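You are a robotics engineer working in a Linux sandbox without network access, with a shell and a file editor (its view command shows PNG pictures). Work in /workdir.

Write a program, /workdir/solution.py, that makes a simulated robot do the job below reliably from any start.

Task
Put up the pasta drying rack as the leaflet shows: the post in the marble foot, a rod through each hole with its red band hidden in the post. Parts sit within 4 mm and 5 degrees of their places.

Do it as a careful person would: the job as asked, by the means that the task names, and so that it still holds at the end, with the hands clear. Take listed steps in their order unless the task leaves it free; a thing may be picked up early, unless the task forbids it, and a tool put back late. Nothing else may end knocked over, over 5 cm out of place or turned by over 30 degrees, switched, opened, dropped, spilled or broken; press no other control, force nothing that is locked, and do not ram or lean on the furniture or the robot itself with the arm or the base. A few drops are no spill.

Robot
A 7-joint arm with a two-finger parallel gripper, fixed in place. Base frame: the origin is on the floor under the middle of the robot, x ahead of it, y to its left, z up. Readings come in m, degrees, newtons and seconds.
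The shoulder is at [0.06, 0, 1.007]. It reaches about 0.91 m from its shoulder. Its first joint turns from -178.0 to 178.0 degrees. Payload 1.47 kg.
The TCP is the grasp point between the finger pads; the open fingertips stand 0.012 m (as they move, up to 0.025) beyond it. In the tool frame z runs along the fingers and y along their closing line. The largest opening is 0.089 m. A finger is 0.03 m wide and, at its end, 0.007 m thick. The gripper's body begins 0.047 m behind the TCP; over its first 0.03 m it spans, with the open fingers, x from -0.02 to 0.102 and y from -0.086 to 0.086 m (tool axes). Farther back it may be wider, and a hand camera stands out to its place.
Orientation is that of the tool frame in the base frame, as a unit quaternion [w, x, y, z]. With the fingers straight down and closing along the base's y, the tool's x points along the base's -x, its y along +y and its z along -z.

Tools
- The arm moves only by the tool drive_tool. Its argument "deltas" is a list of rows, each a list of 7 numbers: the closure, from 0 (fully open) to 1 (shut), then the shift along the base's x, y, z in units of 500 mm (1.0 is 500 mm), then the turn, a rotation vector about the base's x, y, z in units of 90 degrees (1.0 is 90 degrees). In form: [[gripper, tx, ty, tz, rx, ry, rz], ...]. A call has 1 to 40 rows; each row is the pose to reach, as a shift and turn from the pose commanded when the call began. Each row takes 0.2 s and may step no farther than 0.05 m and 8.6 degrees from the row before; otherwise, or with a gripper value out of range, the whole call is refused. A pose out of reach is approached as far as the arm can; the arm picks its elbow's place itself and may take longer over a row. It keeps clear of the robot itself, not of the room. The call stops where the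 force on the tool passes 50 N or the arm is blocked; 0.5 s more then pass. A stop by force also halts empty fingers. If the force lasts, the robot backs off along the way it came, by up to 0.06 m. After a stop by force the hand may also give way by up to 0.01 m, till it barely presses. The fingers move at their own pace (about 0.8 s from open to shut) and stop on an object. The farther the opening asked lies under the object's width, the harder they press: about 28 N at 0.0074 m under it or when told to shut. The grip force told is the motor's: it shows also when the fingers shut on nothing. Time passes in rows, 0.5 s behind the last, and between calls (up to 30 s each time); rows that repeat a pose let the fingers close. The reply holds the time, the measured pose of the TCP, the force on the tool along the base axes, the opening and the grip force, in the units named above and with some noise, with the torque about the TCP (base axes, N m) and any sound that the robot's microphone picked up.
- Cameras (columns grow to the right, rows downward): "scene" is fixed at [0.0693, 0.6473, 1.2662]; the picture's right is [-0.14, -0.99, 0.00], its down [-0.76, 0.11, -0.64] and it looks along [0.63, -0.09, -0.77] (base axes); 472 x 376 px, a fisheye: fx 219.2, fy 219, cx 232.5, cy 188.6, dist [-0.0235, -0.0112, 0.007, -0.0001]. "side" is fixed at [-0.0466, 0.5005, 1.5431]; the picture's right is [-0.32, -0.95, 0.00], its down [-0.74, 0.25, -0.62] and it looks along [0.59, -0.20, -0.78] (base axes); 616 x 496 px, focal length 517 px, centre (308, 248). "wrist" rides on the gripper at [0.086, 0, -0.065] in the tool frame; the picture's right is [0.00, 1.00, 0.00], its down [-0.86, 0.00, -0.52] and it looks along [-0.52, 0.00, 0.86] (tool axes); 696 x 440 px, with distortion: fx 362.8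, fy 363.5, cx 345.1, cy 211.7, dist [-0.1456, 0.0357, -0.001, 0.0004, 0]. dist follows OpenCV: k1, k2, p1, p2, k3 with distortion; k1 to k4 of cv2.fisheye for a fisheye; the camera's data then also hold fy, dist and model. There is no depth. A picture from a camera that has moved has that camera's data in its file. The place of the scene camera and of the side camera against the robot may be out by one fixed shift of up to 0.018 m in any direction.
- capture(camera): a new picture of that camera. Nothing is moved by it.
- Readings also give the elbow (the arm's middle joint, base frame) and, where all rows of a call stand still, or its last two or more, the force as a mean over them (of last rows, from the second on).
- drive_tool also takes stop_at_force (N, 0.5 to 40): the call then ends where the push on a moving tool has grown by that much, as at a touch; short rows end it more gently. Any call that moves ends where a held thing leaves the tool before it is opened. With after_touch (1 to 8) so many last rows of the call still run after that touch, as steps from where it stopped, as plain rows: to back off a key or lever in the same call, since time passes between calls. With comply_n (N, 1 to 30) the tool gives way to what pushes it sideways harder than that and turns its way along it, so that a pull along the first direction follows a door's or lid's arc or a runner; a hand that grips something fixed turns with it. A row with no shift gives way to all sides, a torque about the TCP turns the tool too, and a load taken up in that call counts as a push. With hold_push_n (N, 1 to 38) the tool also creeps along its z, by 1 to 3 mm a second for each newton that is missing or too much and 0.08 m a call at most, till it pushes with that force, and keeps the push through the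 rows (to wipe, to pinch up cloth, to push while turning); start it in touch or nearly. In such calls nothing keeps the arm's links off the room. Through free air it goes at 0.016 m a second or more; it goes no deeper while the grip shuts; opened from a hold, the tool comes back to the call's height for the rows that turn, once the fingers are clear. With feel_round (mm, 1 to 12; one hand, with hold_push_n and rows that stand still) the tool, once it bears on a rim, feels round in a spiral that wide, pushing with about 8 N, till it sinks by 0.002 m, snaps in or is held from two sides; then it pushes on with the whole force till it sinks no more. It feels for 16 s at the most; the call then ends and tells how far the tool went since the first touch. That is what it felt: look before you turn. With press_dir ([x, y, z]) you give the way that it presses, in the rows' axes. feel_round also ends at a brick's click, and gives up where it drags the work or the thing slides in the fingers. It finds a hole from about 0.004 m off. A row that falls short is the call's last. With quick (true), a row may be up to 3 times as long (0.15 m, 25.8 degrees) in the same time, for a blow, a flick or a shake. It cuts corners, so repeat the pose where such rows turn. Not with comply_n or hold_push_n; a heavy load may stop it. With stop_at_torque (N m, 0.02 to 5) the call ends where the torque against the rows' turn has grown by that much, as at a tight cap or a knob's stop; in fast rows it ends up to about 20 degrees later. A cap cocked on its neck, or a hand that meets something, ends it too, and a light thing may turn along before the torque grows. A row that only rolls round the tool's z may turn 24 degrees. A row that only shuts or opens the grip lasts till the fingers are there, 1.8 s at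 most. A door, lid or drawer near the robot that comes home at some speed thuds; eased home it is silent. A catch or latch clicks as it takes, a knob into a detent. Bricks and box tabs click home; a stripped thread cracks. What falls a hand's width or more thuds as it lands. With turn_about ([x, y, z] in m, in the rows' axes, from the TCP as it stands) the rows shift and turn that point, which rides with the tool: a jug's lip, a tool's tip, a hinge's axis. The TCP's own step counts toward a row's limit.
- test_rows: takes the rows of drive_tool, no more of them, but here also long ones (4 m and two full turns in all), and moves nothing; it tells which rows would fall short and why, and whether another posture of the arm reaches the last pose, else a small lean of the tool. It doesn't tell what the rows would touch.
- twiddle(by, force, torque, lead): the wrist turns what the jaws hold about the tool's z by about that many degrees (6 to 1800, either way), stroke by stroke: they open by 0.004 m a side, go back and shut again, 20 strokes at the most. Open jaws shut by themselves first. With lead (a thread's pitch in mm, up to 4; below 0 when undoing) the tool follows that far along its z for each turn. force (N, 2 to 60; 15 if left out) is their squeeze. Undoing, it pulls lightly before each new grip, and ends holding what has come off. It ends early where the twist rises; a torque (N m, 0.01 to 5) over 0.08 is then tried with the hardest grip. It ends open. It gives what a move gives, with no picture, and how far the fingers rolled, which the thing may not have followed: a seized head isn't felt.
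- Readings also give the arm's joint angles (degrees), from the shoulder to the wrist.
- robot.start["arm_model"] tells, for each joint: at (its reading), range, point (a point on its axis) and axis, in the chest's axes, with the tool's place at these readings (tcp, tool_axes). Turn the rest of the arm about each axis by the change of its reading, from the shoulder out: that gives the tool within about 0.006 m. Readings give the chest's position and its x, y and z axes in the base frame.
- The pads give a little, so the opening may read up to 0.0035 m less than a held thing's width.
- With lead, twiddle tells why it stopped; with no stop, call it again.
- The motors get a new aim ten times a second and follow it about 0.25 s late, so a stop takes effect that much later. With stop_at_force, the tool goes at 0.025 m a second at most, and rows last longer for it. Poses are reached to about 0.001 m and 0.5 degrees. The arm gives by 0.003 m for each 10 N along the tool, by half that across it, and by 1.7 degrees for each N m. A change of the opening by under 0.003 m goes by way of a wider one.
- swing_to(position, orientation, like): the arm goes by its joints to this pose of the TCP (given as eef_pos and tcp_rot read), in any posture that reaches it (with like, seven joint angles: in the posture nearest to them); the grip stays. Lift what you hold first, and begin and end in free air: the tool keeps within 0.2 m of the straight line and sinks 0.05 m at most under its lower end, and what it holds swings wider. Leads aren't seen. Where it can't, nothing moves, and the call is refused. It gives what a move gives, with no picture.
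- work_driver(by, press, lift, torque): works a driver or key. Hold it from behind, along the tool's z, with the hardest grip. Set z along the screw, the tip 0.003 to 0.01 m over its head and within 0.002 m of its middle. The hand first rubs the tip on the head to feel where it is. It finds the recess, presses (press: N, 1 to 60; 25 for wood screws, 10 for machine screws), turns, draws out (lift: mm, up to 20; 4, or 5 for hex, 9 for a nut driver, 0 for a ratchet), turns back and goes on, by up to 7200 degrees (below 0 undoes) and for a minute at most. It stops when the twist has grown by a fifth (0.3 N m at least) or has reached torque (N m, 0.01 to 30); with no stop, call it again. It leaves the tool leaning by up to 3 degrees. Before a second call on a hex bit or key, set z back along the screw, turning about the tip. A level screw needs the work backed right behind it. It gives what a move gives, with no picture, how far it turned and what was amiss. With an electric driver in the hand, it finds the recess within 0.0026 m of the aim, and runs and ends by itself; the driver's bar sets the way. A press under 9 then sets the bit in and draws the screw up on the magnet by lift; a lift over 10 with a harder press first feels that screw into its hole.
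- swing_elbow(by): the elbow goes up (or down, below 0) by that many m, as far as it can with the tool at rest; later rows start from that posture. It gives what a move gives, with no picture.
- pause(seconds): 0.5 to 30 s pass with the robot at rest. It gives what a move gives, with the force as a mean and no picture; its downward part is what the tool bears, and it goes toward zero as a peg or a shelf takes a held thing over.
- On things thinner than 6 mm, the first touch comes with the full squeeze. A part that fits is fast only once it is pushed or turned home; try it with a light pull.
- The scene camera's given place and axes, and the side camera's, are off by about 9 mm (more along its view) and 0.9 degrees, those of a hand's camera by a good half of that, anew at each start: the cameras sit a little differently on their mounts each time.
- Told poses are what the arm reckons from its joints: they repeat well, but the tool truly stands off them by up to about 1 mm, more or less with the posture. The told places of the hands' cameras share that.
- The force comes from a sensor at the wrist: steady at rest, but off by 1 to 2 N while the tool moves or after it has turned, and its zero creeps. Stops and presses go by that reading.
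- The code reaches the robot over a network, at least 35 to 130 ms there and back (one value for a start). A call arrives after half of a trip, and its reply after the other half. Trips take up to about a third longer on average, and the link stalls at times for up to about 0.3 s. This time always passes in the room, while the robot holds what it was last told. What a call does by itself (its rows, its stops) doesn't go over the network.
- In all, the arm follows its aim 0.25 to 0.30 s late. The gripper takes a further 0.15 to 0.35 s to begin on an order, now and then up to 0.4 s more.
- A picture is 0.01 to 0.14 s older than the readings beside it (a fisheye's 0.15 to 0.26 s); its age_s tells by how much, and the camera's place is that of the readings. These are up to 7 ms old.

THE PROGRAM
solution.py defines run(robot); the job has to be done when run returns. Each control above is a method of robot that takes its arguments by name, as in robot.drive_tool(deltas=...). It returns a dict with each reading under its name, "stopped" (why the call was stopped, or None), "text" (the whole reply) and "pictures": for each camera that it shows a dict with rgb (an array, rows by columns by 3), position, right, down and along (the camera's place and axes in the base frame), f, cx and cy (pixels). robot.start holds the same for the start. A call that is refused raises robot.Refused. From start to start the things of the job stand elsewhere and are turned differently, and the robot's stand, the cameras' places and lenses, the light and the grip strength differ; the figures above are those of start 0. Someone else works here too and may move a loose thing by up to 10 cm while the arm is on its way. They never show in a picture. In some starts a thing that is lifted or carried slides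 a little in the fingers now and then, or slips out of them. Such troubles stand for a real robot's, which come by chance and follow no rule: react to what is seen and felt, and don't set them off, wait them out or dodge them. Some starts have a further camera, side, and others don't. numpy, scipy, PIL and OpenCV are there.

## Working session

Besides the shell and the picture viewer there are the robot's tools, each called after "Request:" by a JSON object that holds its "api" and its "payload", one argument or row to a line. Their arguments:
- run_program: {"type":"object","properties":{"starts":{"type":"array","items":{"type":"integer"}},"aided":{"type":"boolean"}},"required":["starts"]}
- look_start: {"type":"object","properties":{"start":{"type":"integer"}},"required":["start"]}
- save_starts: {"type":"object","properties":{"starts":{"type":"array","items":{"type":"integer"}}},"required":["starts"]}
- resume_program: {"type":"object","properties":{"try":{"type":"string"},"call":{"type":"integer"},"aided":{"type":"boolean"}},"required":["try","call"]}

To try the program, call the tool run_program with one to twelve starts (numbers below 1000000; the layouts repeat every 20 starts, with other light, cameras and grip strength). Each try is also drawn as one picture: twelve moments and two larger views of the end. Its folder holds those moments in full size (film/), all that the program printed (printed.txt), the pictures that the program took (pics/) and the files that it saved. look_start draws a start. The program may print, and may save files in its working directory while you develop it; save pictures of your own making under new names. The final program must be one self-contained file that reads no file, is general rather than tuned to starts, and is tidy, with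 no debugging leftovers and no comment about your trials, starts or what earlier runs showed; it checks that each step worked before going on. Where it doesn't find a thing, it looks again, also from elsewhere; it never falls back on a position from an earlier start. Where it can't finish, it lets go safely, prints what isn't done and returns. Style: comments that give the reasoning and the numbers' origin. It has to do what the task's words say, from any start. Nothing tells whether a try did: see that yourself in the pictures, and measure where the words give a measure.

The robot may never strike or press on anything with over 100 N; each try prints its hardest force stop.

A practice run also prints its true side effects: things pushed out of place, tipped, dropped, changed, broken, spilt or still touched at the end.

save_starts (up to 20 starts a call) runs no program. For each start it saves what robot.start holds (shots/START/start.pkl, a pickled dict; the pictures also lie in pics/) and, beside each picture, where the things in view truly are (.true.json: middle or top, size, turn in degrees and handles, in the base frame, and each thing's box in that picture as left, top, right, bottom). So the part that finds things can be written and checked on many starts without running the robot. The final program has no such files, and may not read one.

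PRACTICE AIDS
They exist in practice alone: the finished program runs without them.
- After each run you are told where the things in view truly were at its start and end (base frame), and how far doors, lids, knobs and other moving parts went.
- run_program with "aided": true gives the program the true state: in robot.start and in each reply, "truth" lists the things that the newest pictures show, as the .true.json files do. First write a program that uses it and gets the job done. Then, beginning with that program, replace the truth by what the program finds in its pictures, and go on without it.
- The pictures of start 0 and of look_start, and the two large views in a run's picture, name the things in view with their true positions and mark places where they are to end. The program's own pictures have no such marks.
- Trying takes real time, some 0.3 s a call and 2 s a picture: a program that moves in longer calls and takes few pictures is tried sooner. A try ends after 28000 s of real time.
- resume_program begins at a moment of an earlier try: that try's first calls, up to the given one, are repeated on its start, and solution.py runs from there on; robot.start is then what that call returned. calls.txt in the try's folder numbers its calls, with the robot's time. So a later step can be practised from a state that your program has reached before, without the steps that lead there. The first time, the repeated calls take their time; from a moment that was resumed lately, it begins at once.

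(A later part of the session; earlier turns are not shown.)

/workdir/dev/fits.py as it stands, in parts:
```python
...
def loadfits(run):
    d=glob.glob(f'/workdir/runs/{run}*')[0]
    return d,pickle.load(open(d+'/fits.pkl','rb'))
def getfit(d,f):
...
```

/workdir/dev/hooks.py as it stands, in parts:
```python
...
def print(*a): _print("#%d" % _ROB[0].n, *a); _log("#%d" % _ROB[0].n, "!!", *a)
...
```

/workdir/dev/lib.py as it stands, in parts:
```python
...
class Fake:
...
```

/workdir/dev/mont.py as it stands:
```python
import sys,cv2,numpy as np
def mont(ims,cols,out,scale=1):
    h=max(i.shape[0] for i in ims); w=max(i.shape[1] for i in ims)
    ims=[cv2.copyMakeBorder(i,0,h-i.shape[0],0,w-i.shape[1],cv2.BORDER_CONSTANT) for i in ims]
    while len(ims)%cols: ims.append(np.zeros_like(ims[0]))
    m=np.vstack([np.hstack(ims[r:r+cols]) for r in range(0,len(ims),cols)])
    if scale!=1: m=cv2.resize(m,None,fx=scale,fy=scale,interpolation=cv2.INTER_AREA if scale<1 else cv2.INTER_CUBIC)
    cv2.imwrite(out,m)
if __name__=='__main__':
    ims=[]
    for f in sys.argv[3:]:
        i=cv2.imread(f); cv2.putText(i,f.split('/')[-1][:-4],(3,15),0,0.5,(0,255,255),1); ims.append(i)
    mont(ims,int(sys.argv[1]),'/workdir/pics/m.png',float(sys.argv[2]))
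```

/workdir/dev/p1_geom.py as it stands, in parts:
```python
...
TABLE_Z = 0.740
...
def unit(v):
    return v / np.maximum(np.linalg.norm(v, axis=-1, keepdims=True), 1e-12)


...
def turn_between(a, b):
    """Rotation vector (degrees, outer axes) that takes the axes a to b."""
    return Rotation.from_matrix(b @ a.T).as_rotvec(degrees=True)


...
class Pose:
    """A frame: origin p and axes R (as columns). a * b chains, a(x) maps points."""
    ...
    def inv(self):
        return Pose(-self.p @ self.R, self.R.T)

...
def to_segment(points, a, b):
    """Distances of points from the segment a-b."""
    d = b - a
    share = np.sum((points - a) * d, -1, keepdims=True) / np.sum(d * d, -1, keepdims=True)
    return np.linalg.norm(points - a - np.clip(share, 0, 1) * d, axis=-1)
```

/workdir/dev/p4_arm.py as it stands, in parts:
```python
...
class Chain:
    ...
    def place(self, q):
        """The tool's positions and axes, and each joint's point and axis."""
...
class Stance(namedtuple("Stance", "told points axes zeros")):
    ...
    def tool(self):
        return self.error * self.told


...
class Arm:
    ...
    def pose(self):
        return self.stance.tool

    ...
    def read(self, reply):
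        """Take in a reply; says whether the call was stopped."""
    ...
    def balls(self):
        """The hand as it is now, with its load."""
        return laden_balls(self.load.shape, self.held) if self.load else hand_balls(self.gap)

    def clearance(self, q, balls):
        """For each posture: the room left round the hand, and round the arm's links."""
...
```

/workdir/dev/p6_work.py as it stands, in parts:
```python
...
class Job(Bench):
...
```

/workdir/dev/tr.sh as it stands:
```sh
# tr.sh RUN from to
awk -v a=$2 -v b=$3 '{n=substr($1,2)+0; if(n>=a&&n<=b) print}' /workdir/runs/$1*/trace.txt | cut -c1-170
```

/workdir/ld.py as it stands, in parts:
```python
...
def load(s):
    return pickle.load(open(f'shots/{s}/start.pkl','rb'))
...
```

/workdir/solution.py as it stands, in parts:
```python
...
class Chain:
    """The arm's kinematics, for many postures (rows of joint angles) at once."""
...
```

```bash
cd /workdir && for s in 2 16 0; do echo == $s; grep -E "binds|stuck| in <|Setback|held" runs/007_start$s/trace.txt | cut -c1-150; done
```

```text
== 2
#39 held <0.4 0.1 -0.1 | -0.00 -0.11 -0.02> 55 0.9636 0.0348
#66 held <0.9 0.3 -1.2 | -0.23 -0.06 0.00> 62 0.9194 0.0115
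#69 in <-0.0 0.3 1.0 | 0.01 0.17 -0.07> [0.0999 0.4024 0.3976]
#88 !! Setback: no clear way to the hole.
#109 held <0.6 -0.5 -1.6 | -0.24 -0.19 -0.00> 62 0.9194 0.0115
#112 in <-0.2 0.3 0.5 | -0.13 -0.09 -0.07> [0.099 0.3153 -0.0281]
#122 in <0.3 0.5 0.1 | -0.10 0.04 -0.10> [0.1011 -0.4064 0.0682]
#137 held <0.5 0.3 -0.8 | -0.12 -0.13 -0.00> 62 1 0.0115
#140 in <-0.5 0.6 0.3 | -0.09 -0.14 0.13> [1.1 -0.0736 -0.3537]
#151 in <-0.2 -0.5 -0.0 | 0.23 -0.15 -0.11> [-0.2002 -0.1411 0.0013]
#168 held <0.5 -0.2 -1.5 | -0.16 -0.04 0.00> 62 0.9677 0.0115
#171 binds <0.9 0.9 -17.0 | -0.12 0.12 -0.03> [1.898 -0.159 -0.9337] [-0.01 -0.0148 -0.0168]
#173 binds <0.9 -0.4 -16.1 | -0.13 0.01 -0.05> [2.594 0.7391 -2.082] [0.0102 -0.0355 0.0611]
#175 binds <0.9 -0.3 -15.2 | 0.24 -0.13 -0.03> [3.393 0.4828 -2.513] [-0.0499 -0.1058 -0.0319]
#177 binds <0.6 0.4 -15.2 | 0.13 -0.14 -0.01> [-0.2004 -0.1106 -0.26] [-0.0101 0.026 -0.011]
#179 binds <0.9 0.3 -1.3 | -0.07 -0.17 0.14> [-1.201 -0.0751 -0.3504] [0.0002 -0.1077 -0.0005]
#180 stuck <0.8 0.2 -1.8 | 0.01 -0.01 0.04>
#180 !! Setback: the rod didn't go through its hole.
#183 stopped: stopped in row 11: the held thing left the tool [-0.1, 0.1, -0.3]
#183 !! Setback: the part has left the fingers.
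#207 in <0.3 0.0 -0.1 | 0.03 0.11 -0.04> [-0.2996 -0.3155 -0.0268]
#220 in <0.1 -0.2 -0.2 | 0.02 -0.05 -0.05> [-0.1006 0.0208 -0.1394]
#234 in <-1.2 -0.3 0.4 | 0.01 -0.31 -0.16> [-0.2003 -0.0984 -0.0141]
#249 held <0.4 -0.7 -0.1 | -0.39 -0.27 0.00> 45 0.9778 0.0115
#252 in <1.5 -0.3 -70.9 | -0.15 -0.68 0.36> [1.899 0.1287 -1.577]
#262 in <0.5 0.6 -0.2 | 0.07 -0.04 0.08> [-0.4998 -0.0985 0.023]
#278 held <0.3 0.8 -0.4 | -0.24 -0.09 -0.00> 62 0.9677 0.0115
#281 in <2.0 -0.3 -1.7 | -0.17 -0.43 -0.06> [2.497 0.2244 -2.26]
#291 in <-0.5 0.2 -0.0 | -0.05 -0.15 -0.07> [0.2022 -0.5726 -0.4486]
#306 held <0.4 -0.0 -1.2 | -0.17 -0.06 0.00> 62 0.9032 0.0115
#309 binds <0.3 -0.3 -112.9 | 0.13 -0.45 0.09> [0.8994 0.0658 -1.252] [-0.03 -0.0034 -0.0137]
#311 binds <1.0 0.4 -112.0 | 0.16 0.02 -0.04> [0.2011 -0.3449 -1.735] [0.0507 -0.1643 -0.0185]
#313 binds <1.1 0.1 -110.9 | -0.12 0.21 -0.10> [0.8014 -0.4276 -1.787] [0.0207 -0.1658 -0.0545]
#315 binds <1.2 -0.6 -110.3 | -0.21 0.38 -0.04> [0.4985 0.2112 -2.451] [-0.0097 -0.0636 0.008]
#317 binds <2.2 -0.6 -109.2 | 0.17 -0.19 0.34> [1.397 0.4711 -2.295] [-0.0596 -0.0808 -0.0024]
#318 stuck <1.4 -0.3 -109.9 | 0.14 0.21 -0.15>
#318 !! Setback: the rod didn't go through its hole.
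== 16
#42 held <-1.1 -0.0 0.8 | 0.15 -0.25 -0.03> 44 0.9773 0.0348
#69 held <0.4 -0.1 -0.2 | 0.11 -0.25 -0.00> 63 0.9683 0.0115
#72 in <0.2 -0.0 -0.3 | -0.08 -0.18 0.26> [0.7999 -0.2002 0.0014]
#87 held <0.2 -0.0 0.0 | -0.27 -0.19 0.00> 63 0.9524 0.0115
#90 in <0.5 0.3 -0.2 | -0.06 0.06 -0.10> [0.1 0.3404 0.29]
#106 held <0.2 -0.2 -1.1 | -0.22 -0.37 0.00> 63 1 0.0115
#109 in <-0.1 0.3 0.6 | -0.09 0.26 -0.06> [0.0994 0.4928 -0.2175]
#120 in <-0.3 0.6 -0.3 | -0.12 -0.14 0.04> [0.3996 -0.2856 -0.2806]
#135 held <0.5 0.3 -0.3 | -0.13 -0.43 0.00> 44 0.9091 0.0115
#138 in <0.4 0.4 -70.1 | 0.01 -0.23 -0.15> [-0.4008 0.3517 -0.0754]
#148 in <0.1 0.2 0.4 | -0.11 0.11 0.03> [-0.2002 0.3157 0.0171]
#163 held <0.5 -0.3 -0.1 | -0.05 -0.06 0.00> 44 0.9545 0.0115
#166 in <0.2 0.1 -70.1 | 0.06 -0.01 0.19> [0.2 0.0004 -0.0006]
#176 in <0.1 -0.2 -0.1 | -0.02 0.09 0.23> [-0.1994 -0.0976 0.4009]
#191 held <0.4 0.1 0.1 | 0.12 -0.17 0.00> 63 0.8889 0.0115
#194 in <0.8 -0.1 0.5 | 0.05 0.06 0.16> [-0.8 0.0919 -0.0398]
#209 held <0.2 -0.5 -0.4 | 0.04 -0.34 -0.00> 63 0.9524 0.0115
#212 in <0.3 0.0 0.2 | 0.24 -0.17 0.27> [0.2985 -0.0699 -0.496]
#222 in <0.2 0.8 -0.2 | -0.10 0.19 -0.22> [0.2998 0.0712 -0.071]
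#236 held <0.1 0.1 -0.3 | -0.11 -0.22 0.00> 63 0.9841 0.0115
#239 binds <1.5 -0.1 -67.0 | 0.08 -0.27 0.27> [1.495 0.2857 -1.727] [0.0001 0.0515 0.0323]
#241 binds <1.7 0.2 -66.1 | 0.21 -0.08 0.11> [2.795 0.155 -1.677] [-0.0501 -0.0015 -0.0222]
#243 binds <2.2 0.3 -64.5 | 0.02 -0.37 -0.08> [2.195 0.5859 -1.929] [-0.0701 -0.0554 -0.0229]
#245 binds <2.5 0.7 -63.5 | -0.06 -0.14 0.07> [2.694 0.0707 -2.253] [-0.0902 0.0531 -0.0751]
#247 binds <1.5 -0.4 -61.0 | 0.12 -0.07 0.13> [-0.1995 0.146 0.1699] [-0.01 -0.0223 0.0016]
#248 stuck <2.2 1.1 -60.7 | -0.07 0.29 -0.35>
#248 !! Setback: the rod didn't go through its hole.
#260 !! Setback: the post doesn't stand where it should.
#264 !! Setback: no clear way to the socket.
#268 !! Setback: no clear way to the socket.
== 0
#36 held <-1.6 -0.7 -0.2 | -0.01 -0.64 0.00> 61 0.8525 0.0348
#48 !! Setback: no clear way to a place to look from.
#73 held <2.7 0.2 -4.5 | -0.14 -0.25 -0.00> 60 1 0.0116
#76 in <0.0 0.0 -4.3 | -0.13 -0.16 -0.12> [-0.4 0.2122 0.3535]
#86 in <0.2 0.3 0.0 | -0.29 -0.02 -0.18> [-0.1006 0.4948 -0.2122]
#101 held <-4.5 -0.4 -3.2 | -0.14 -5.85 -0.00> 57 1 0.0116
#103 stuck <0.4 -0.7 -144.3 | 0.15 -0.09 0.14>
#103 !! Setback: the rod didn't go through its hole.
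#125 held <-3.2 0.0 -0.1 | -0.04 -3.11 -0.00> 56 1 0.0116
#128 in <-0.5 -0.4 0.2 | 0.06 -0.14 0.15> [-0.0002 0.3155 0.0215]
#140 in <0.1 -0.4 0.0 | -0.05 -0.10 -0.01> [-0.3003 -0.2609 0.1085]
#156 held <2.2 -0.4 -4.8 | -0.12 -2.18 -0.00> 60 0.9833 0.0116
#159 in <-0.1 -0.1 -0.0 | 0.02 0.03 0.20> [0.2002 -0.0004 -0.3999]
#170 in <0.2 0.9 -0.1 | -0.25 -0.21 0.17> [0.3995 -0.2998 0.2012]
#186 held <-2.2 0.1 -2.5 | -0.37 -3.66 0.00> 59 0.8644 0.0116
#189 binds <1.3 -0.3 -40.0 | -0.06 -0.12 -0.17> [1.198 -0.1067 -1.801] [-0.0101 -0.0931 -0.0151]
#191 binds <1.3 -0.1 -38.9 | -0.06 -0.23 -0.03> [2.497 -0.0878 -2.788] [-0.01 -0.0223 -0.0015]
#193 binds <1.4 0.2 -38.3 | -0.02 -0.08 0.05> [2.398 -0.1221 -1.579] [-0.0301 -0.0693 -0.0359]
#195 binds <1.5 -0.2 -37.8 | 0.00 -0.06 0.17> [1.498 0.4074 -2.126] [-0.04 -0.0669 -0.0043]
#197 binds <1.5 0.1 -37.3 | -0.02 0.03 0.03> [0.7982 0.0486 -1.432] [-0.0101 -0.1746 -0.0025]
#198 stuck <1.8 0.7 -37.1 | -0.15 -0.21 0.10>
#198 !! Setback: the rod didn't go through its hole.
#204 !! Setback: no clear way to the socket.
```

```bash
cd /workdir && cat > dev/sw.py <<'E'
import re,glob,sys,ast,numpy as np
def calls(run):
    t=open(glob.glob(f'/workdir/runs/{run}*/texts.txt')[0]).read()
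    out=[]
    for b in re.split(r'(?m)^#(?=\d+ )',t)[1:]:
        L=b.split('\n'); n,name,kw=L[0].split(' ',2); d=dict(n=int(n),name=name,kw=ast.literal_eval(kw))
        for l in L[1:]:
            if ': ' in l:
                k,v=l.split(': ',1)
                try: d[k]=np.array(ast.literal_eval(v))
                except Exception: d[k]=v
        out.append(d)
    return out
if __name__=='__main__':
    C=calls(sys.argv[1])
    for a,b in zip(C,C[1:]):
        if b['name']=='swing_to' and int(sys.argv[2])<=b['n']<=int(sys.argv[3]):
            dq=b['joint angles']-a['joint angles']
            print(b['n'],'dt %.1f'%(b['time_s']-a['time_s']),'dq',np.int32(dq),'dp %.2f'%np.linalg.norm(b['eef_pos']-a['eef_pos']),'miss',np.int32(np.round(b['joint angles']-b['kw']['like'])))
E
python3 dev/sw.py 007_start5 0 140; sh dev/tr.sh 007_start2 78 96; ls runs/007_start5 runs/007_start5/film; sed -n 112,122p runs/007_start5/calls.txt
```

```text
2 dt 2.9 dq [-34   8 -38 -34   1  31 -62] dp 0.49 miss [ 4  0 -3  0  0  0  0]
5 dt 2.8 dq [-11  18  45 -21   1   4  -1] dp 0.26 miss [0 0 0 0 0 0 0]
8 dt 3.4 dq [  1 -25   3  78 -12 -71  15] dp 0.26 miss [-4  0  4  0  1  0 -1]
11 dt 2.6 dq [ 30  34 -17 -38 -14  27  76] dp 0.11 miss [-2  0  3  0 -1  1  1]
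14 dt 2.1 dq [-39 -36  14  37  35 -35  38] dp 0.15 miss [-1  0  1  0  1  0  0]
17 dt 3.6 dq [-10  39  -8 -42  14  39  74] dp 0.14 miss [ 2  0 -2  0  1  0  0]
20 dt 3.2 dq [ 33   8  -4 -11 -33   5  94] dp 0.15 miss [ 1  0 -1  0  0  0  0]
23 dt 2.2 dq [-31 -25 -18  28  12 -18  -7] dp 0.42 miss [-4  0  4  0 -1  0  0]
27 dt 2.6 dq [ -4  49   9 -54  -8  36   9] dp 0.15 miss [ 1  0 -1  0  1  0  0]
36 dt 2.6 dq [ 26 -43   9   0   1  18   0] dp 0.51 miss [-3  0  5  0 -1  0  1]
39 dt 2.0 dq [0 0 0 0 0 0 0] dp 0.00 miss [0 0 0 0 0 0 0]
42 dt 3.1 dq [-22   0 -13   0   3   0  -2] dp 0.25 miss [-3  0  5  0 -1  0  1]
45 dt 3.8 dq [-18  -5  16  51   0 -54  -4] dp 0.27 miss [ 1  0 -1  0  0  0  0]
49 dt 2.2 dq [ 14  49 -11 -54  -5  36   6] dp 0.14 miss [ 1  0 -1  0  1  0  0]
55 dt 1.2 dq [-8 -8  7  7 13  0 -9] dp 0.05 miss [ 1  0 -1  0  1  0  0]
56 dt 3.8 dq [-36 -68  77  80  92 -84 -44] dp 0.33 miss [ 2  2 -1  0 -1 -2  0]
69 dt 2.2 dq [-18 -10 -17   8 -44  33   7] dp 0.14 miss [ 3  2 -2  0 -1 -3  0]
70 dt 2.0 dq [ 32  16 -23 -39 -60  18  47] dp 0.21 miss [0 0 0 0 0 0 0]
73 dt 2.2 dq [ 14  47 -13 -53  -9  28 -56] dp 0.13 miss [0 0 0 0 0 0 0]
77 dt 2.6 dq [ 13  17  -7  18 -20 -22 -79] dp 0.29 miss [-1  0  1  0 -1  0  1]
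83 dt 2.2 dq [ -6 -34  -3  -3  -3  57 -53] dp 0.43 miss [-3  0  3  0  0  0  0]
84 dt 2.7 dq [ 51  11   7  18  -8 -54  18] dp 0.46 miss [ 1  0 -1  0  0  0  0]
92 dt 2.7 dq [  0 -44  -4  27   5  -7 -76] dp 0.21 miss [-1  0  1  0  0  0  0]
95 dt 3.3 dq [  4  55  -2 -18   0 -39  -6] dp 0.37 miss [-2  0  2  0 -2  1  2]
101 dt 3.1 dq [  5 -40   4  26  -6  36  71] dp 0.27 miss [-1  0  1  0  0  0  0]
109 dt 2.4 dq [ 10  22  -1 -57  14  26 -50] dp 0.26 miss [-3  0  4  0 -1  0  1]
112 dt 2.1 dq [ -4  -1  -4  12 -12 -14  13] dp 0.14 miss [-2  0  2  0 -1  0  0]
115 dt 5.7 dq [-35 -47   6  48  35  -5 233] dp 0.24 miss [-2  0  1  0  1  1 -1]
118 dt 8.1 dq [  33   25   -3   -1  -39   -6 -197] dp 0.16 miss [-4  0  4  0  1  0  0]
122 dt 2.1 dq [  7  24   1 -59  16  27 -50] dp 0.27 miss [-2  0  2  0  0  0  0]
125 dt 1.4 dq [ -5  -1  -5  13 -12 -14  13] dp 0.15 miss [-2  0  2  0 -1  0  0]
128 dt 5.6 dq [-34 -47   6  48  34  -6 234] dp 0.24 miss [0 0 0 0 0 0 0]
131 dt 7.2 dq [  34   25   -3   -1  -39   -6 -197] dp 0.16 miss [-3  0  3  0  0  0  0]
#78 rod <0.4 -0.0 0.6 | 0.02 0.02 -0.00> 69 1
#81 travel 0 0.27 [58 -29 -10 141 -23 78 -56] None
#81 travel 0 0.29 [33 -29 11 141 -13 74 -65] 3
#82 REFUSED swing_to it found no way there; nothing moved
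#82 travel 0 0.34 [-97 33 150 140 -31 83 -46] None
#82 travel 0 0.38 [86 -34 -32 139 -33 85 -45] 3
#84 REFUSED swing_to it found no way there; nothing moved
#84 travel 0 0.38 [7 -35 32 142 -1 72 -77] 2
#85 REFUSED swing_to it found no way there; nothing moved
#85 travel 0 0.6 [-72 45 133 138 -43 95 -34] 3
#86 REFUSED swing_to it found no way there; nothing moved
#86 travel 0 0.69 [-17 -50 50 141 17 75 -96] 2
#87 REFUSED swing_to it found no way there; nothing moved
#87 travel 0 0.88 [112 -49 -49 137 -45 99 -31] 2
#88 REFUSED swing_to it found no way there; nothing moved
#88 !! Setback: no clear way to the hole.
#89 travel [25 0] 0.63 [-62 -41 56 91 31 117 151] 2
#90 REFUSED swing_to it found no way there; nothing moved
#90 travel [25 0] 0.7 [110 -28 -55 93 -19 109 -151] 2
#91 REFUSED swing_to it found no way there; nothing moved
#91 travel [25 0] 0.75 [-61 33 123 93 -24 111 -146] 2
#92 REFUSED swing_to it found no way there; nothing moved
#92 travel [25 0] 0.76 [117 41 -123 91 31 117 151] 2
#94 REFUSED swing_to it found no way there; nothing moved
#94 travel [25 0] 0.77 [-97 -72 37 85 56 145 122] 2
runs/007_start5:
calls.txt
film
film.png
fits.pkl
pics
printed.txt
solution.py
texts.txt
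trace.txt

runs/007_start5/film:
00_0s.png
01_19s.png
02_31s.png
03_50s.png
04_70s.png
05_93s.png
06_105s.png
07_126s.png
08_150s.png
09_178s.png
10_200s.png
11_234s.png
112 194.4 s capture
113 200.0 s swing_to
114 201.1 s pause
115 201.3 s capture
116 209.2 s swing_to
117 210.2 s pause
118 210.3 s capture
119 211.7 s pause
120 213.8 s swing_to
121 214.9 s pause
122 215.0 s capture
```

```bash
cd /workdir && cat ld.py && cat > dev/t12.py <<'E'
from fits import *
from sw import calls
from ld import load
d,F=loadfits('007_start5'); C={c['n']:c for c in calls('007_start5')}
V,P=getfit(d,[f for f in F if f['call']==103][-1])
post,rod=P
job=Job(Fake(load(5))); arm=job.arm
arm.load=rod; arm.held=V[0].stance.tool.inv()*rod.pose
V,P=getfit(d,[f for f in F if f['call']==117][-1])
job.room.parts=P; job.room.floor=TABLE_Z
q=np.linspace(C[116]['joint angles'],C[118]['joint angles'],21)
print(arm.chain.low,arm.chain.high)
h,l=arm.clearance(q,arm.balls())
p,R,_,_=arm.chain.place(q)
for i in range(21):
    T=Pose(p[i],R[i])*arm.held
    print(np.int32(q[i]),p[i].round(3),T(-0.13*Z).round(3),T(0.13*Z).round(3),h[i].round(3),l[i].round(3))
print([ (x.pose.p) for x in P], P[1].pose.R[:,2])
E
cd dev && python3 t12.py
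```

```text
import pickle,json,glob,numpy as np
def load(s):
    return pickle.load(open(f'shots/{s}/start.pkl','rb'))
def truth(s):
    T={}
    for f in glob.glob(f'shots/{s}/pics/*.true.json'):
        for t in json.load(open(f))['things']:
            T[(t['name'],tuple(t.get('centre',t.get('top',[]))))]=t
    return list(T.values())Traceback (most recent call last):
  File "/workdir/dev/t12.py", line 7, in <module>
    job=Job(Fake(load(5))); arm=job.arm
                 ~~~~^^^
  File "/workdir/ld.py", line 3, in load
    return pickle.load(open(f'shots/{s}/start.pkl','rb'))
                       ~~~~^^^^^^^^^^^^^^^^^^^^^^^^^^^^^
FileNotFoundError: [Errno 2] No such file or directory: 'shots/5/start.pkl'
```

```bash
cd /workdir && python3 dev/t12.py
```

```text
[-175. -116. -175.   -3. -175.  -95. -175.] [175. 118. 175. 181. 175. 178. 175.]
[ 42 -34   2 130  17  71 125] [0.265 0.295 1.102] [0.279 0.142 1.086] [0.254 0.4   1.086] 0.127 0.131
[ 44 -33   2 130  15  71 115] [0.264 0.298 1.094] [0.309 0.15  1.084] [0.235 0.399 1.074] 0.137 0.131
[ 46 -31   1 130  13  71 105] [0.264 0.301 1.085] [0.337 0.164 1.084] [0.217 0.394 1.061] 0.136 0.131
[ 47 -30   1 130  11  70  95] [0.263 0.304 1.078] [0.362 0.184 1.084] [0.201 0.385 1.047] 0.13 0.13
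[ 49 -29   1 130   9  70  86] [0.263 0.307 1.07 ] [0.382 0.209 1.086] [0.187 0.373 1.034] 0.125 0.13
[ 51 -28   1 130   7  70  76] [0.262 0.31  1.062] [0.397 0.239 1.087] [0.177 0.359 1.02 ] 0.122 0.13
[ 53 -26   1 130   5  69  66] [0.261 0.313 1.055] [0.407 0.272 1.088] [0.17  0.343 1.007] 0.108 0.13
[ 54 -25   1 130   3  69  56] [0.26  0.317 1.047] [0.409 0.307 1.087] [0.167 0.326 0.996] 0.085 0.13
[ 56 -24   0 129   1  69  46] [0.258 0.32  1.04 ] [0.405 0.342 1.085] [0.168 0.309 0.985] 0.062 0.13
[ 58 -23   0 129   0  68  36] [0.257 0.324 1.033] [0.395 0.377 1.081] [0.173 0.292 0.976] 0.042 0.13
[ 59 -21   0 129  -2  68  26] [0.256 0.328 1.026] [0.377 0.41  1.075] [0.182 0.277 0.968] 0.033 0.13
[ 61 -20   0 129  -4  68  16] [0.254 0.332 1.019] [0.354 0.44  1.067] [0.194 0.264 0.962] 0.041 0.13
[ 63 -19   0 129  -6  67   7] [0.252 0.336 1.012] [0.327 0.464 1.057] [0.209 0.255 0.957] 0.065 0.129
[ 64 -18   0 129  -8  67  -2] [0.25  0.34  1.005] [0.295 0.483 1.045] [0.226 0.25  0.954] 0.092 0.129
[ 66 -16   0 129  -9  66 -12] [0.248 0.344 0.999] [0.261 0.495 1.032] [0.244 0.248 0.952] 0.096 0.129
[ 68 -15   0 129 -11  66 -22] [0.245 0.349 0.992] [0.226 0.501 1.017] [0.262 0.252 0.951] 0.092 0.129
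[ 69 -14   0 129 -13  66 -32] [0.243 0.353 0.986] [0.192 0.499 1.002] [0.28 0.26 0.95] 0.093 0.129
[ 71 -12   0 129 -15  65 -42] [0.24  0.358 0.98 ] [0.159 0.491 0.987] [0.296 0.273 0.95 ] 0.096 0.129
[ 73 -11   0 129 -17  65 -52] [0.237 0.363 0.974] [0.13  0.476 0.972] [0.31  0.29  0.949] 0.103 0.129
[ 75 -10  -1 128 -19  65 -62] [0.233 0.368 0.968] [0.106 0.456 0.959] [0.32  0.31  0.948] 0.097 0.129
[ 76  -9  -1 128 -21  64 -72] [0.23  0.373 0.962] [0.087 0.432 0.947] [0.327 0.333 0.945] 0.075 0.128
[array([0.3927, 0.4062, 0.7719]), array([0.3926, 0.4064, 0.8769])] [ 0.7048 -0.7094 -0.0043]
```

```bash
cd /workdir && cat > dev/t13.py <<'E'
from sw import *
for r in ('007_start2','007_start16','007_start0','007_start5','006_start0','006_start2','006_start16'):
    try: C=calls(r)
    except Exception as e: print(r,e); continue
    for a,b in zip(C,C[1:]):
        if b['name']=='swing_to':
            miss=b['joint angles']-b['kw']['like']
            if np.abs(miss).max()>8:
                print(r,b['n'],'from',a['joint angles'],'\n  to',np.round(b['kw']['like'],1),'\n  at',b['joint angles'],'\n share',np.round((b['joint angles']-a['joint angles'])/(b['kw']['like']-a['joint angles']),2), a['eef_pos'],b['eef_pos'],np.round(b['kw']['position'],3),[ (k,v) for k,v in b.items() if 'stop' in k])
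E
python3 dev/t13.py; grep -n -i -B3 -A3 "stop" runs/003_start16/printed.txt | cut -c1-260 | head -40
```

```text
007_start2 53 from [  19.2  -35.1   -1.9  128.8  -14.6   72.  -136. ] 
  to [ 58.5   5.8 -36.8  87.3 -15.3  95.1 -70. ] 
  at [ 49.9   5.4 -27.6  87.2 -15.9  95.4 -69.3] 
 share [0.78 0.99 0.74 1.   1.91 1.01 1.01] [0.4166 0.0551 1.1176] [0.5147 0.1184 1.1182] [0.514 0.119 1.118] []
007_start2 100 from [ -1.7 -18.5   5.5  92.2   3.4  97.5 -42.3] 
  to [  31.3    0.8   -3.9   97.9  -19.5   75.4 -104.9] 
  at [  11.9    1.    15.7   97.8  -19.7   75.7 -104.8] 
 share [ 0.41  1.01 -1.08  0.98  1.01  0.99  1.  ] [0.4344 0.0457 1.2394] [0.5458 0.1699 1.0971] [0.545 0.169 1.097] []
007_start16 154 from [-37.  -27.1   1.  119.7  20.6  85.7  94.2] 
  to [-82.3   3.7  41.9 143.6  29.6  20.2 114.8] 
  at [-70.1   3.2  29.7 143.4  31.6  20.9 113.2] 
 share [0.73 0.98 0.7  0.99 1.22 0.99 0.92] [ 0.3877 -0.1329  1.1237] [ 0.4136 -0.2836  0.8338] [ 0.414 -0.284  0.834] []
007_start16 197 from [-42.6 -44.5  13.9 143.9  28.3  69.7 118.3] 
  to [-80.2   4.2  51.9  88.5  14.   99.1  60.3] 
  at [-70.7   3.4  41.6  88.6  14.9  99.2  59.4] 
 share [0.75 0.98 0.73 1.   0.94 1.   1.01] [ 0.3773 -0.0773  1.048 ] [ 0.4744 -0.161   1.1231] [ 0.474 -0.161  1.123] []
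007_start0 122 from [-85.9  21.1 132.2 115.4  -3.3  63.6 141.5] 
  to [ 43.9  -1.1  30.2 119.8 -24.8  73.7 -25.4] 
  at [ 35.6  -1.4  38.5 119.8 -24.7  73.5 -25.4] 
 share [0.94 1.01 0.92 1.01 0.99 0.98 1.  ] [0.397  0.3262 1.0922] [0.2611 0.3751 0.9653] [0.261 0.375 0.966] []
007_start0 163 from [ 50.3  -1.   -2.2 105.   -7.5  56.5 -59.8] 
  to [ 14.3  -1.9  14.7 100.1  14.6  67.  134.9] 
  at [ 35.3  -2.   -5.9 100.2  13.9  66.8 135.4] 
 share [ 0.42  1.15 -0.22  0.99  0.97  0.98  1.  ] [0.4449 0.3972 1.0869] [0.4993 0.3006 1.1156] [0.499 0.301 1.116] []
007_start0 166 from [ 35.3  -1.9  -5.9 100.2  13.9  66.8 135.3] 
  to [  60.5    5.5   -7.1  110.7  -19.    53.2 -116.5] 
  at [  52.7    5.5    1.   110.5  -19.9   53.8 -115.9] 
 share [ 0.69  1.   -5.54  0.98  1.03  0.96  1.  ] [0.4991 0.301  1.1158] [0.425  0.4081 0.9926] [0.425 0.408 0.992] []
007_start0 173 from [  60.1    0.8   -2.6  115.9  -20.5   53.9 -112.2] 
  to [ 14.1  -1.9  14.8 100.2  14.7  66.9 134.7] 
  at [ 39.1  -1.9  -9.7 100.3  13.9  66.8 135.3] 
 share [ 0.46  1.01 -0.41  1.    0.98  0.99  1.  ] [0.3836 0.4066 0.9918] [0.4992 0.3004 1.1148] [0.499 0.301 1.115] []
006_start0 list index out of range
006_start2 list index out of range
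006_start16 list index out of range
42-[ 0.  -0.2  0. ] [0.95, 1.29, 2.04] [0.18, 0.05, -0.17]
43-swing [-50.   0.   0. 146. -44.  21.  80.] [-4.3  0.   4.4 -0.1  0.1  0.2  0. ] 2.2 None [-0.8  0.2 -0.3] [-0.    0.03  0.16] fk [ 0.5  0.3 -0. ]
44-[0.5 0.1 0.1] [0.65, 2.44, 0.41] [-0.35, 0.09, -0.12]
45:swing [-12.  41.   0. 146.  74. -62.   7.] [ 32.5  30.9  -4.7  -0.4  88.7 -70.7 -57.5] 1.9 the force on the tool passed its limit at 50 N (the readings are from after the stop); the commanded pose is now the measured one [77.3 30.2 -3.1] [ 49.18 -10.08   4.
46-[0.  0.1 0.2] [0.55, 2.56, -0.11] [-0.41, 0.04, -0.15]
47-swing [-65.   5.   0. 133.  23.  40.  87.] [-5.6 -0.   5.8  0.  -0.9 -0.2  0.7] 1.6 None [-0.4 -0.1 -0.1] [ 0.1  -0.1  -0.15] fk [-0.4 -0.1  0.1]
48-[ 0.4  0.1 -0.2] [-0.29, 0.45, -1.01] [-0.09, -0.08, -0.02]
```

```bash
cd /workdir && cat > dev/t13.py <<'E'
from sw import *
for r,a,b in (('007_start2',74,100),('007_start0',108,123)):
    for c in calls(r):
        if a<=c['n']<=b and c['name']!='pause': print(c['n'],c['name'],c['time_s'],c['joint angles'],c['eef_pos'],np.int32(c['kw'].get('like',[])))
E
python3 dev/t13.py; sh dev/tr.sh 007_start0 110 122; sh dev/tr.sh 007_start2 94 99; grep -c REFUSED runs/007*/trace.txt; grep -B1 REFUSED runs/007_start{5,16}/trace.txt | cut -c1-150
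```

```text
75 swing_to 132.3 [-50.1 -37.2  32.3 153.5  37.6  49.7  24.3] [ 0.4088 -0.0771  0.9423] [-49 -37  32 153  37  49  24]
76 swing_to 134.4 [-66.  -26.8  39.4 165.5  59.9  33.6  92.7] [ 0.3454 -0.1474  0.8332] [-67 -27  41 165  60  34  92]
79 drive_tool 138.8 [-63.4  -6.2  41.  163.5  75.6  15.   76.1] [ 0.3454 -0.1464  0.7734] []
80 drive_tool 140.1 [-63.4  -6.2  41.1 163.5  75.6  14.9  76.1] [ 0.3453 -0.1463  0.7734] []
81 drive_tool 142.3 [-64.7 -26.6  38.  165.7  59.1  33.2  93.2] [ 0.3448 -0.1469  0.8335] []
83 swing_to 146.2 [-81.4 -41.8  36.  139.7 114.9  -4.5 116.9] [ 0.3168 -0.3643  1.1928] [-82 -42  36 139 115  -4 116]
93 swing_to 152.5 [ 44.6  -7.4 -82.2 102.3  71.2 114.1 131. ] [ 0.4675 -0.0468  1.264 ] [ 43  -6 -81 102  71 115 130]
95 swing_to 154.6 [-12.6 -38.4 -36.1  94.1  65.6 125.2 119.6] [ 0.2013 -0.0352  1.4416] [-12 -38 -36  94  65 124 119]
96 swing_to 157.3 [-95.1 -70.9  39.5  86.4  55.3 143.6 124.3] [0.3656 0.1973 1.1687] [-97 -72  37  85  56 145 122]
99 swing_to 162.8 [ -1.7 -18.5   5.5  92.2   3.4  97.5 -42.3] [0.4344 0.0457 1.2394] [ -2 -18   5  92   3  97 -42]
100 swing_to 164.8 [  11.9    1.    15.7   97.8  -19.7   75.7 -104.8] [0.5458 0.1699 1.0971] [  31    0   -3   97  -19   75 -104]
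109 swing_to 203.8 [ 72.4  25.5  -6.4  75.8 -32.4  69.7 -99.8] [0.4138 0.5488 1.0641] [  74   25   -8   75  -31   69 -100]
112 swing_to 206.5 [ 73.4  14.4  -7.6  76.2 -27.4  79.9 -78.9] [0.3886 0.4911 1.1514] [ 71  14  -5  76 -28  79 -78]
118 swing_to 212.1 [-65.9  16.4 116.1 111.1 -10.7  76.  121.8] [0.379  0.3124 1.0433] [-68  15 117 111  -9  75 121]
119 swing_to 213.4 [-86.   21.1 132.3 115.4  -3.3  63.6 141.5] [0.397  0.3262 1.0922] [-89  20 135 115  -1  63 140]
122 swing_to 221.4 [ 35.6  -1.4  38.5 119.8 -24.7  73.5 -25.4] [0.2611 0.3751 0.9653] [ 43  -1  30 119 -24  73 -25]
123 swing_to 223.2 [ 7.120e+01 -7.200e+00  1.000e-01  1.248e+02 -2.820e+01  6.660e+01
 -7.430e+01] [0.2841 0.3711 0.9837] [ 74  -7  -2 124 -28  66 -74]
#111 travel [45 0] 0.54 [34 -13 2 115 16 65 126] 2
#113 REFUSED swing_to it found no way there; nothing moved
#113 travel [45 0] 0.55 [60 -14 -20 115 10 64 131] 1
#114 REFUSED swing_to it found no way there; nothing moved
#114 travel [45 0] 0.55 [9 -14 24 114 23 67 121] 1
#115 REFUSED swing_to it found no way there; nothing moved
#115 travel [45 0] 0.6 [-16 -19 45 113 32 71 114] 1
#116 REFUSED swing_to it found no way there; nothing moved
#116 travel [45 0] 0.6 [88 -19 -43 115 0 63 139] 1
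#117 REFUSED swing_to it found no way there; nothing moved
#117 travel [45 0] 0.61 [-89 20 135 115 -1 63 140] 2
#121 post <1.2 -1.5 0.4 | 0.03 0.05 0.41> [533.6 407 772.5] 328 0.7287
#121    sits 0 [1.51 0.3821 -1.671] 0.9994 96 0.8229
#121    sits 1 [-1.153 0.3009 1.267] 1.122 92 0.2283
#121    sits 2 [-2.468 -0.3137 75.48] -1.782 107 0.243
#121    sits 3 [-3.353 1.149 -106] 2.757 125 0.248
#121    sits 4 [-3.135 -0.1066 -120.1] 2.234 60 0.0833
#121    sits 5 [-5.446 0.3986 115.7] -0.4374 59 0.2034
#121    sits 6 [-5.831 0.4958 111.9] -1.138 72 0.1389
#121    sits 7 [-4.503 0.3937 -100] 1.048 98 0.1939
#121 travel 180 0.39 [74 -7 -2 124 -28 66 -74] 2
#94 REFUSED swing_to it found no way there; nothing moved
#94 travel [25 0] 0.77 [-97 -72 37 85 56 145 122] 2
#98 travel [-45 0] 0.54 [31 0 -3 97 -19 75 -104] 2
runs/007_start0/trace.txt:5
runs/007_start16/trace.txt:0
runs/007_start2/trace.txt:12
runs/007_start5/trace.txt:2
runs/007_start5/trace.txt-#67 travel [25 0] 0.28 [33 -24 3 120 14 68 137] 3
runs/007_start5/trace.txt:#68 REFUSED swing_to it found no way there; nothing moved
--
runs/007_start5/trace.txt-#107 travel [25 0] 0.56 [2 32 107 79 -28 115 -151] 1
runs/007_start5/trace.txt:#108 REFUSED swing_to it found no way there; nothing moved
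```

```bash
cd /workdir && cat > dev/t13.py <<'E'
from lib import *
from sw import calls
from ld import load
def feat(arm,a,b):
    q=np.linspace(a,b,41); p,R,_,_=arm.chain.place(q)
    return np.array([to_segment(p,p[0],p[-1]+1e-6).max(), np.linalg.norm(p-np.linspace(p[0],p[-1],41),axis=1).max(), min(p[0,2],p[-1,2])-p[:,2].min(), np.abs(np.subtract(b,a)).max(),np.abs(np.subtract(b,a)).sum(), np.linalg.norm(turn_between(R[0],R[-1]))])
A=[]
for s in (0,2,5,16):
    arm=Job(Fake(load(s))).arm; C=calls(f'007_start{s}')
    for a,b in zip(C,C[1:]):
        if b['name']=='swing_to': A.append(np.r_[s,b['n'],feat(arm,a['joint angles'],b['kw']['like']),b['time_s']-a['time_s']])
A=np.array(A)
for c in (2,3,4,5): print(A[np.argsort(-A[:,c])[:4]],'\n')
arm=Job(Fake(load(0))).arm
for g in ([60,-14,-20,115,10,64,131],[9,-14,24,114,23,67,121],[-16,-19,45,113,32,71,114],[88,-19,-43,115,0,63,139]): print(feat(arm,[73.4,14.4,-7.6,76.2,-27.4,79.9,-78.9],g))
arm=Job(Fake(load(5))).arm
print(feat(arm,{c['n']:c for c in calls('007_start5')}[107]['joint angles'],[2,32,107,79,-28,115,-151]))
E
python3 dev/t13.py
```

```text
[[  5.      56.       0.177    0.2356   0.      93.3523 488.9192  70.4925   3.8   ]
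 [ 16.     104.       0.1683   0.1862   0.     178.688  549.164   81.3242   5.8   ]
 [ 16.     188.       0.1547   0.1549   0.      71.3256 222.9983 151.0883   2.6   ]
 [  2.      99.       0.1446   0.1453   0.     166.6639 449.5369 159.807    4.4   ]] 

[[  5.      56.       0.177    0.2356   0.      93.3523 488.9192  70.4925   3.8   ]
 [ 16.     104.       0.1683   0.1862   0.     178.688  549.164   81.3242   5.8   ]
 [ 16.     188.       0.1547   0.1549   0.      71.3256 222.9983 151.0883   2.6   ]
 [  2.      93.       0.1444   0.151    0.     124.9261 492.4764 139.5344   4.5   ]] 

[[  0.     122.       0.0527   0.0884   0.0323 166.8589 456.8937 154.4094   6.9   ]
 [ 16.      17.       0.0254   0.0267   0.0141  78.4242 316.18    60.6862   3.6   ]
 [  2.     194.       0.0139   0.0139   0.013  204.2594 311.6488  90.1833   5.    ]
 [  0.      56.       0.0105   0.0105   0.0099 232.5875 302.3819  90.0483   5.7   ]] 

[[  2.      30.       0.0079   0.0079   0.     279.174  397.3677  94.2834   7.1   ]
 [  0.      53.       0.0128   0.0145   0.     260.028  337.3921  70.9966   6.2   ]
 [  0.     166.       0.0111   0.0112   0.     251.7849 342.618   70.3023   6.3   ]
 [  0.     173.       0.0108   0.0108   0.     246.9292 377.0007  69.6566   6.    ]] 

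[  0.0095   0.0116   0.     209.9    356.2    116.1058]
[  0.0117   0.0196   0.     199.9    425.4    115.5006]
[  0.0262   0.0303   0.     192.9    473.4    116.9768]
[  0.0227   0.0227   0.     217.9    384.4    116.1154]
[  0.0873   0.1032   0.     104.4    400.      99.7233]
```

```bash
cd /workdir && python3 dev/fits.py 007_start5 2 1 103 117 120 130
```

```text
(no output)
```

View /workdir/pics/m.png

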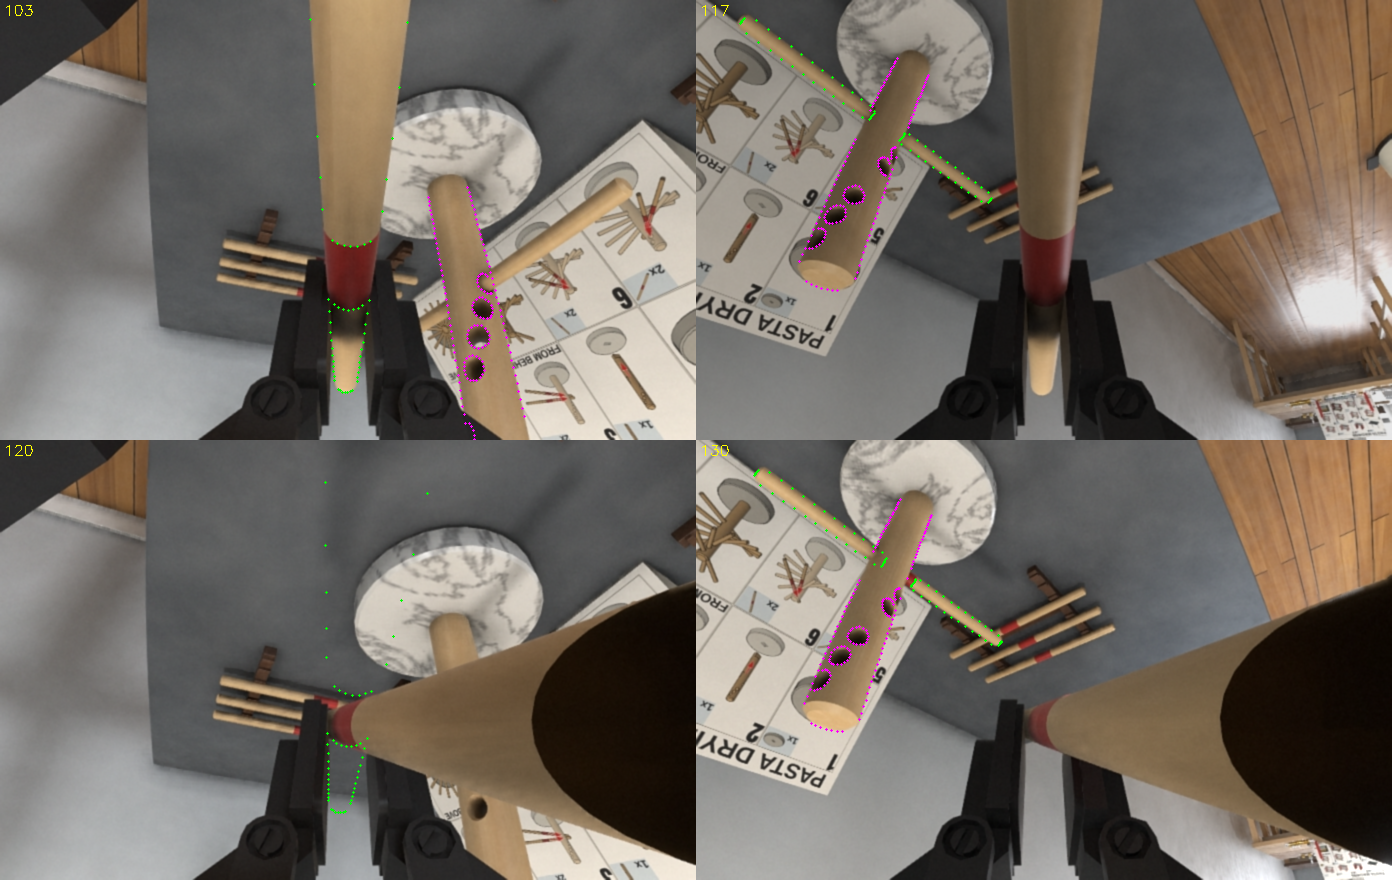

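```bash
cd /workdir && grep -n "206.5\|207\.\|208\." runs/007_start0/calls.txt; cat > dev/x1.py <<'E'
import sys,pickle,base64
sys.path.insert(0,'/workdir')
from ld import load
s=load(0); st={k:s[k] for k in ('arm_model','chest position','chest axes')}
src=''.join(open(f'/workdir/dev/{n}.py').read() for n in ('p1_geom','p2_edges','p4_arm'))
src+='ST=%r\n'%st+'''
def run(robot):
    ch=Chain(ST); now=[np.array(robot.start["joint angles"])]
    def go(q,like=True,quiet=False):
        q=np.array(q,float); p,R,_,_=(v[0] for v in ch.place(q[None]))
        x,y,z,w=Rotation.from_matrix(R).as_quat().tolist()
        try:
            r=robot.swing_to(position=p.tolist(),orientation=[w,x,y,z],**({"like":q.tolist()} if like else {}))
        except robot.Refused as e:
            print("REF",np.int32(now[0]),np.int32(q)); return False
        if not quiet: print("ok ",np.int32(q),np.int32(r["joint angles"]),r["time_s"],r["stopped"],r["finger_gap"])
        now[0]=np.array(r["joint angles"]); return True
    a=now[0].copy(); g=np.array([60,-14,-20,115,10,64,131.])
    for f in (1,0.9,0.75,0.5):
        if go(a+f*(g-a)):
            if f<1: go(g)
            go(a+0.5*(g-a),quiet=True); go(a,quiet=True); break
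    for j7 in (131,100,60):
        b=a.copy(); b[6]=j7
        if go(b): go(g); go(a+0.5*(g-a),quiet=True); go(a,quiet=True); break
    if go(g,like=False): go(a)
    robot.drive_tool(deltas=[[0.5,0,0,0,0,0,0]]*3)
    print("empty"); go(g)
'''
open('/workdir/solution.py','w').write(src)
E
python3 dev/x1.py
```

```text
112:112 206.5 s swing_to
```

Request:
{"api": "resume_program", "payload": {
  "try": "007_start0",
  "call": 112
}}

```text
start 0: the program ran to its end; ended at 238 s after 16 calls; force stops 0; side effects: none; picture: runs/008_start0/film.png
truly, at the start (base frame, m): rack post middle [0.748, 0.118, 0.758], turned -45.0 degrees; drying rod middle [0.331, 0.612, 0.758], turned -58.0 degrees; drying rod middle [0.355, 0.573, 0.758], turned -58.0 degrees; drying rod middle [0.379, 0.535, 0.758], turned -58.0 degrees; drying rod middle [0.403, 0.497, 0.758], turned -58.0 degrees; drying rod middle [0.673, 0.321, 0.758], turned -44.0 degrees; drying rod middle [0.706, 0.29, 0.758], turned -44.0 degrees; drying rod middle [0.739, 0.259, 0.758], turned -44.0 degrees; drying rod middle [0.771, 0.228, 0.758], turned -44.0 degrees; rod rest middle [0.368, 0.553, 0.748], turned -58.0 degrees
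truly, at the end (base frame, m): rack post middle [0.534, 0.407, 0.889], turned -47.0 degrees; drying rod middle [0.332, 0.611, 0.758], turned -58.0 degrees; drying rod middle [0.356, 0.573, 0.758], turned -58.0 degrees; drying rod middle [0.374, 0.212, 0.746], turned 85.0 degrees; drying rod middle [0.535, 0.406, 0.876], turned -139.0 degrees; drying rod middle [0.673, 0.321, 0.758], turned -44.0 degrees; drying rod middle [0.706, 0.29, 0.758], turned -44.0 degrees; drying rod middle [0.739, 0.259, 0.758], turned -44.0 degrees; drying rod middle [0.771, 0.228, 0.758], turned -44.0 degrees; marble foot middle [0.534, 0.407, 0.756], turned -45.0 degrees; rod rest middle [0.367, 0.554, 0.748], turned -58.0 degrees
REF [ 73  14  -7  76 -27  79 -78] [ 60 -13 -20 115  10  64 131]
REF [ 73  14  -7  76 -27  79 -78] [ 61 -11 -18 111   6  65 110]
REF [ 73  14  -7  76 -27  79 -78] [ 63  -6 -16 105   0  67  78]
ok  [ 66   0 -13  95  -8  71  26] [ 67   0 -14  95  -8  72  26] 209.8 None 0.0116
ok  [ 60 -14 -20 115  10  64 131] [ 56 -13 -17 114  11  64 130] 212.7 None 0.0116
REF [ 68  14  -1  76 -29  80 -78] [ 73  14  -7  76 -27  79 131]
REF [ 68  14  -1  76 -29  80 -78] [ 73  14  -7  76 -27  79 100]
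ok  [ 73  14  -7  76 -27  79  60] [ 72  14  -6  76 -27  79  60] 222.4 None 0.0116
ok  [ 60 -14 -20 115  10  64 131] [ 54 -13 -15 115  11  64 130] 224.8 None 0.0116
REF [ 71  14  -4  76 -28  80 -78] [ 60 -14 -20 115  10  64 131]
empty
ok  [ 60 -14 -20 115  10  64 131] [ 54 -13 -15 115  11  64 130] 237.6 None 0.0449
```

```bash
cd /workdir && cat > dev/t13.py <<'E'
from lib import *
from sw import calls
from ld import load
def feat(arm,a,b):
    q=np.linspace(a,b,41); p,R,_,_=arm.chain.place(q); g=R[:,2]
    ang=lambda u,v: np.degrees(np.arccos(np.clip(u@v,-1,1)))
    arc=unit(np.linspace(g[0],g[-1],50))
    return np.array([ang(g[0],g[-1]), ang(g,g[0]).max(), np.minimum(ang(g,g[0]),ang(g,g[-1])).max(), ang(g,arc.T).min(1).max(), (ang(g,g[0])+ang(g,g[-1])).max()-ang(g[0],g[-1])]).round(1)
arm=Job(Fake(load(0))).arm
a=[73.4,14.4,-7.6,76.2,-27.4,79.9,-78.9]
for n,g in (('R',[60,-14,-20,115,10,64,131]),('R',[61,-11,-18,111,6,65,110]),('R',[63,-6,-16,105,0,67,78]),('ok',[66,0,-13,95,-8,71,26]),('R',a[:6]+[131]),('R',a[:6]+[100]),('ok',a[:6]+[60]),('ok',[-68,15,117,111,-9,75,121])): print(n,feat(arm,a,g))
for s in (0,2,5,16):
    arm=Job(Fake(load(s))).arm; C=calls(f'007_start{s}')
    for a,b in zip(C,C[1:]):
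        if b['name']=='swing_to' and a['grip_force']>5:
            f=feat(arm,a['joint angles'],b['kw']['like'])
            if f[3]>9: print(s,b['n'],f,round(b['time_s']-a['time_s'],1),np.abs(b['joint angles']-a['joint angles']).max())
arm=Job(Fake(load(5))).arm
print('R',feat(arm,{c['n']:c for c in calls('007_start5')}[107]['joint angles'],[2,32,107,79,-28,115,-151]))
E
python3 dev/t13.py
```

```text
R [16.2 44.2 35.1 35.1 62.1]
R [27.4 44.6 35.5 34.2 48. ]
R [39.7 44.7 33.2 27.9 28.5]
ok [45.  45.  26.7 15.6  9.3]
R [59.1 61.3 47.7 39.4 36.4]
R [61.3 61.3 42.1 30.4 22.8]
ok [57.1 57.1 33.8 18.9 10.5]
ok [26.  31.8 16.6 12.2 13.3]
0 118 [26.3 31.3 16.4 11.6 11.8] 5.6 200.7
0 122 [14.  20.2 20.  19.2 27.1] 6.9 166.9
0 154 [31.3 66.2 47.6 47.6 79.1] 6.6 226.39999999999998
2 36 [70.7 70.7 40.4 22.2 11.3] 3.5 122.89999999999999
2 83 [59.9 59.9 34.4 17.8  9. ] 3.9 55.800000000000004
2 93 [29.5 29.5 15.  13.2 12.8] 4.5 126.1
2 96 [82.9 82.9 41.8  9.5  1.8] 2.7 82.5
2 99 [ 4.9 12.8 12.8 12.8 25.3] 4.4 166.6
2 104 [ 5.1 35.9 30.8 30.8 61.6] 5.2 230.3
2 107 [ 0.4 20.7 20.7 20.7 41. ] 7.0 182.1
2 165 [26.  26.  18.2 12.9 10.4] 3.0 87.0
2 166 [25.4 25.4 16.8 11.4  8.9] 3.8 156.29999999999998
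5 56 [69.4 74.3 37.6 21.9 24.5] 3.8 92.4
5 115 [ 0.1 29.6 29.6 29.6 59.1] 5.7 233.4
5 118 [ 0.4 24.1 24.  24.  47.7] 8.1 197.5
5 128 [ 0.1 29.4 29.4 29.4 58.9] 5.6 234.0
5 131 [ 0.3 24.3 24.1 24.1 48.2] 7.2 197.2
16 40 [74.1 74.1 38.6 12.6  3.6] 2.3 78.4
16 104 [48.3 85.5 50.3 50.3 82. ] 5.8 179.3
16 188 [38.3 38.3 24.2 15.6 10.9] 2.6 71.0
16 258 [ 0.2 27.8 27.8 27.8 55.6] 5.3 222.7
R [27.3 31.3 27.2 23.8 27.2]
```

```bash
cd /workdir
cat dev/mont.py | head -30; ls shots/*/pics/*side.png | wc -l; python3 dev/mont.py 4 0.6 $(ls shots/*/pics/*side.png | head -12)
```

```text
import sys,cv2,numpy as np
def mont(ims,cols,out,scale=1):
    h=max(i.shape[0] for i in ims); w=max(i.shape[1] for i in ims)
    ims=[cv2.copyMakeBorder(i,0,h-i.shape[0],0,w-i.shape[1],cv2.BORDER_CONSTANT) for i in ims]
    while len(ims)%cols: ims.append(np.zeros_like(ims[0]))
    m=np.vstack([np.hstack(ims[r:r+cols]) for r in range(0,len(ims),cols)])
    if scale!=1: m=cv2.resize(m,None,fx=scale,fy=scale,interpolation=cv2.INTER_AREA if scale<1 else cv2.INTER_CUBIC)
    cv2.imwrite(out,m)
if __name__=='__main__':
    ims=[]
    for f in sys.argv[3:]:
        i=cv2.imread(f); cv2.putText(i,f.split('/')[-1][:-4],(3,15),0,0.5,(0,255,255),1); ims.append(i)
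    mont(ims,int(sys.argv[1]),'/workdir/pics/m.png',float(sys.argv[2]))
20
```

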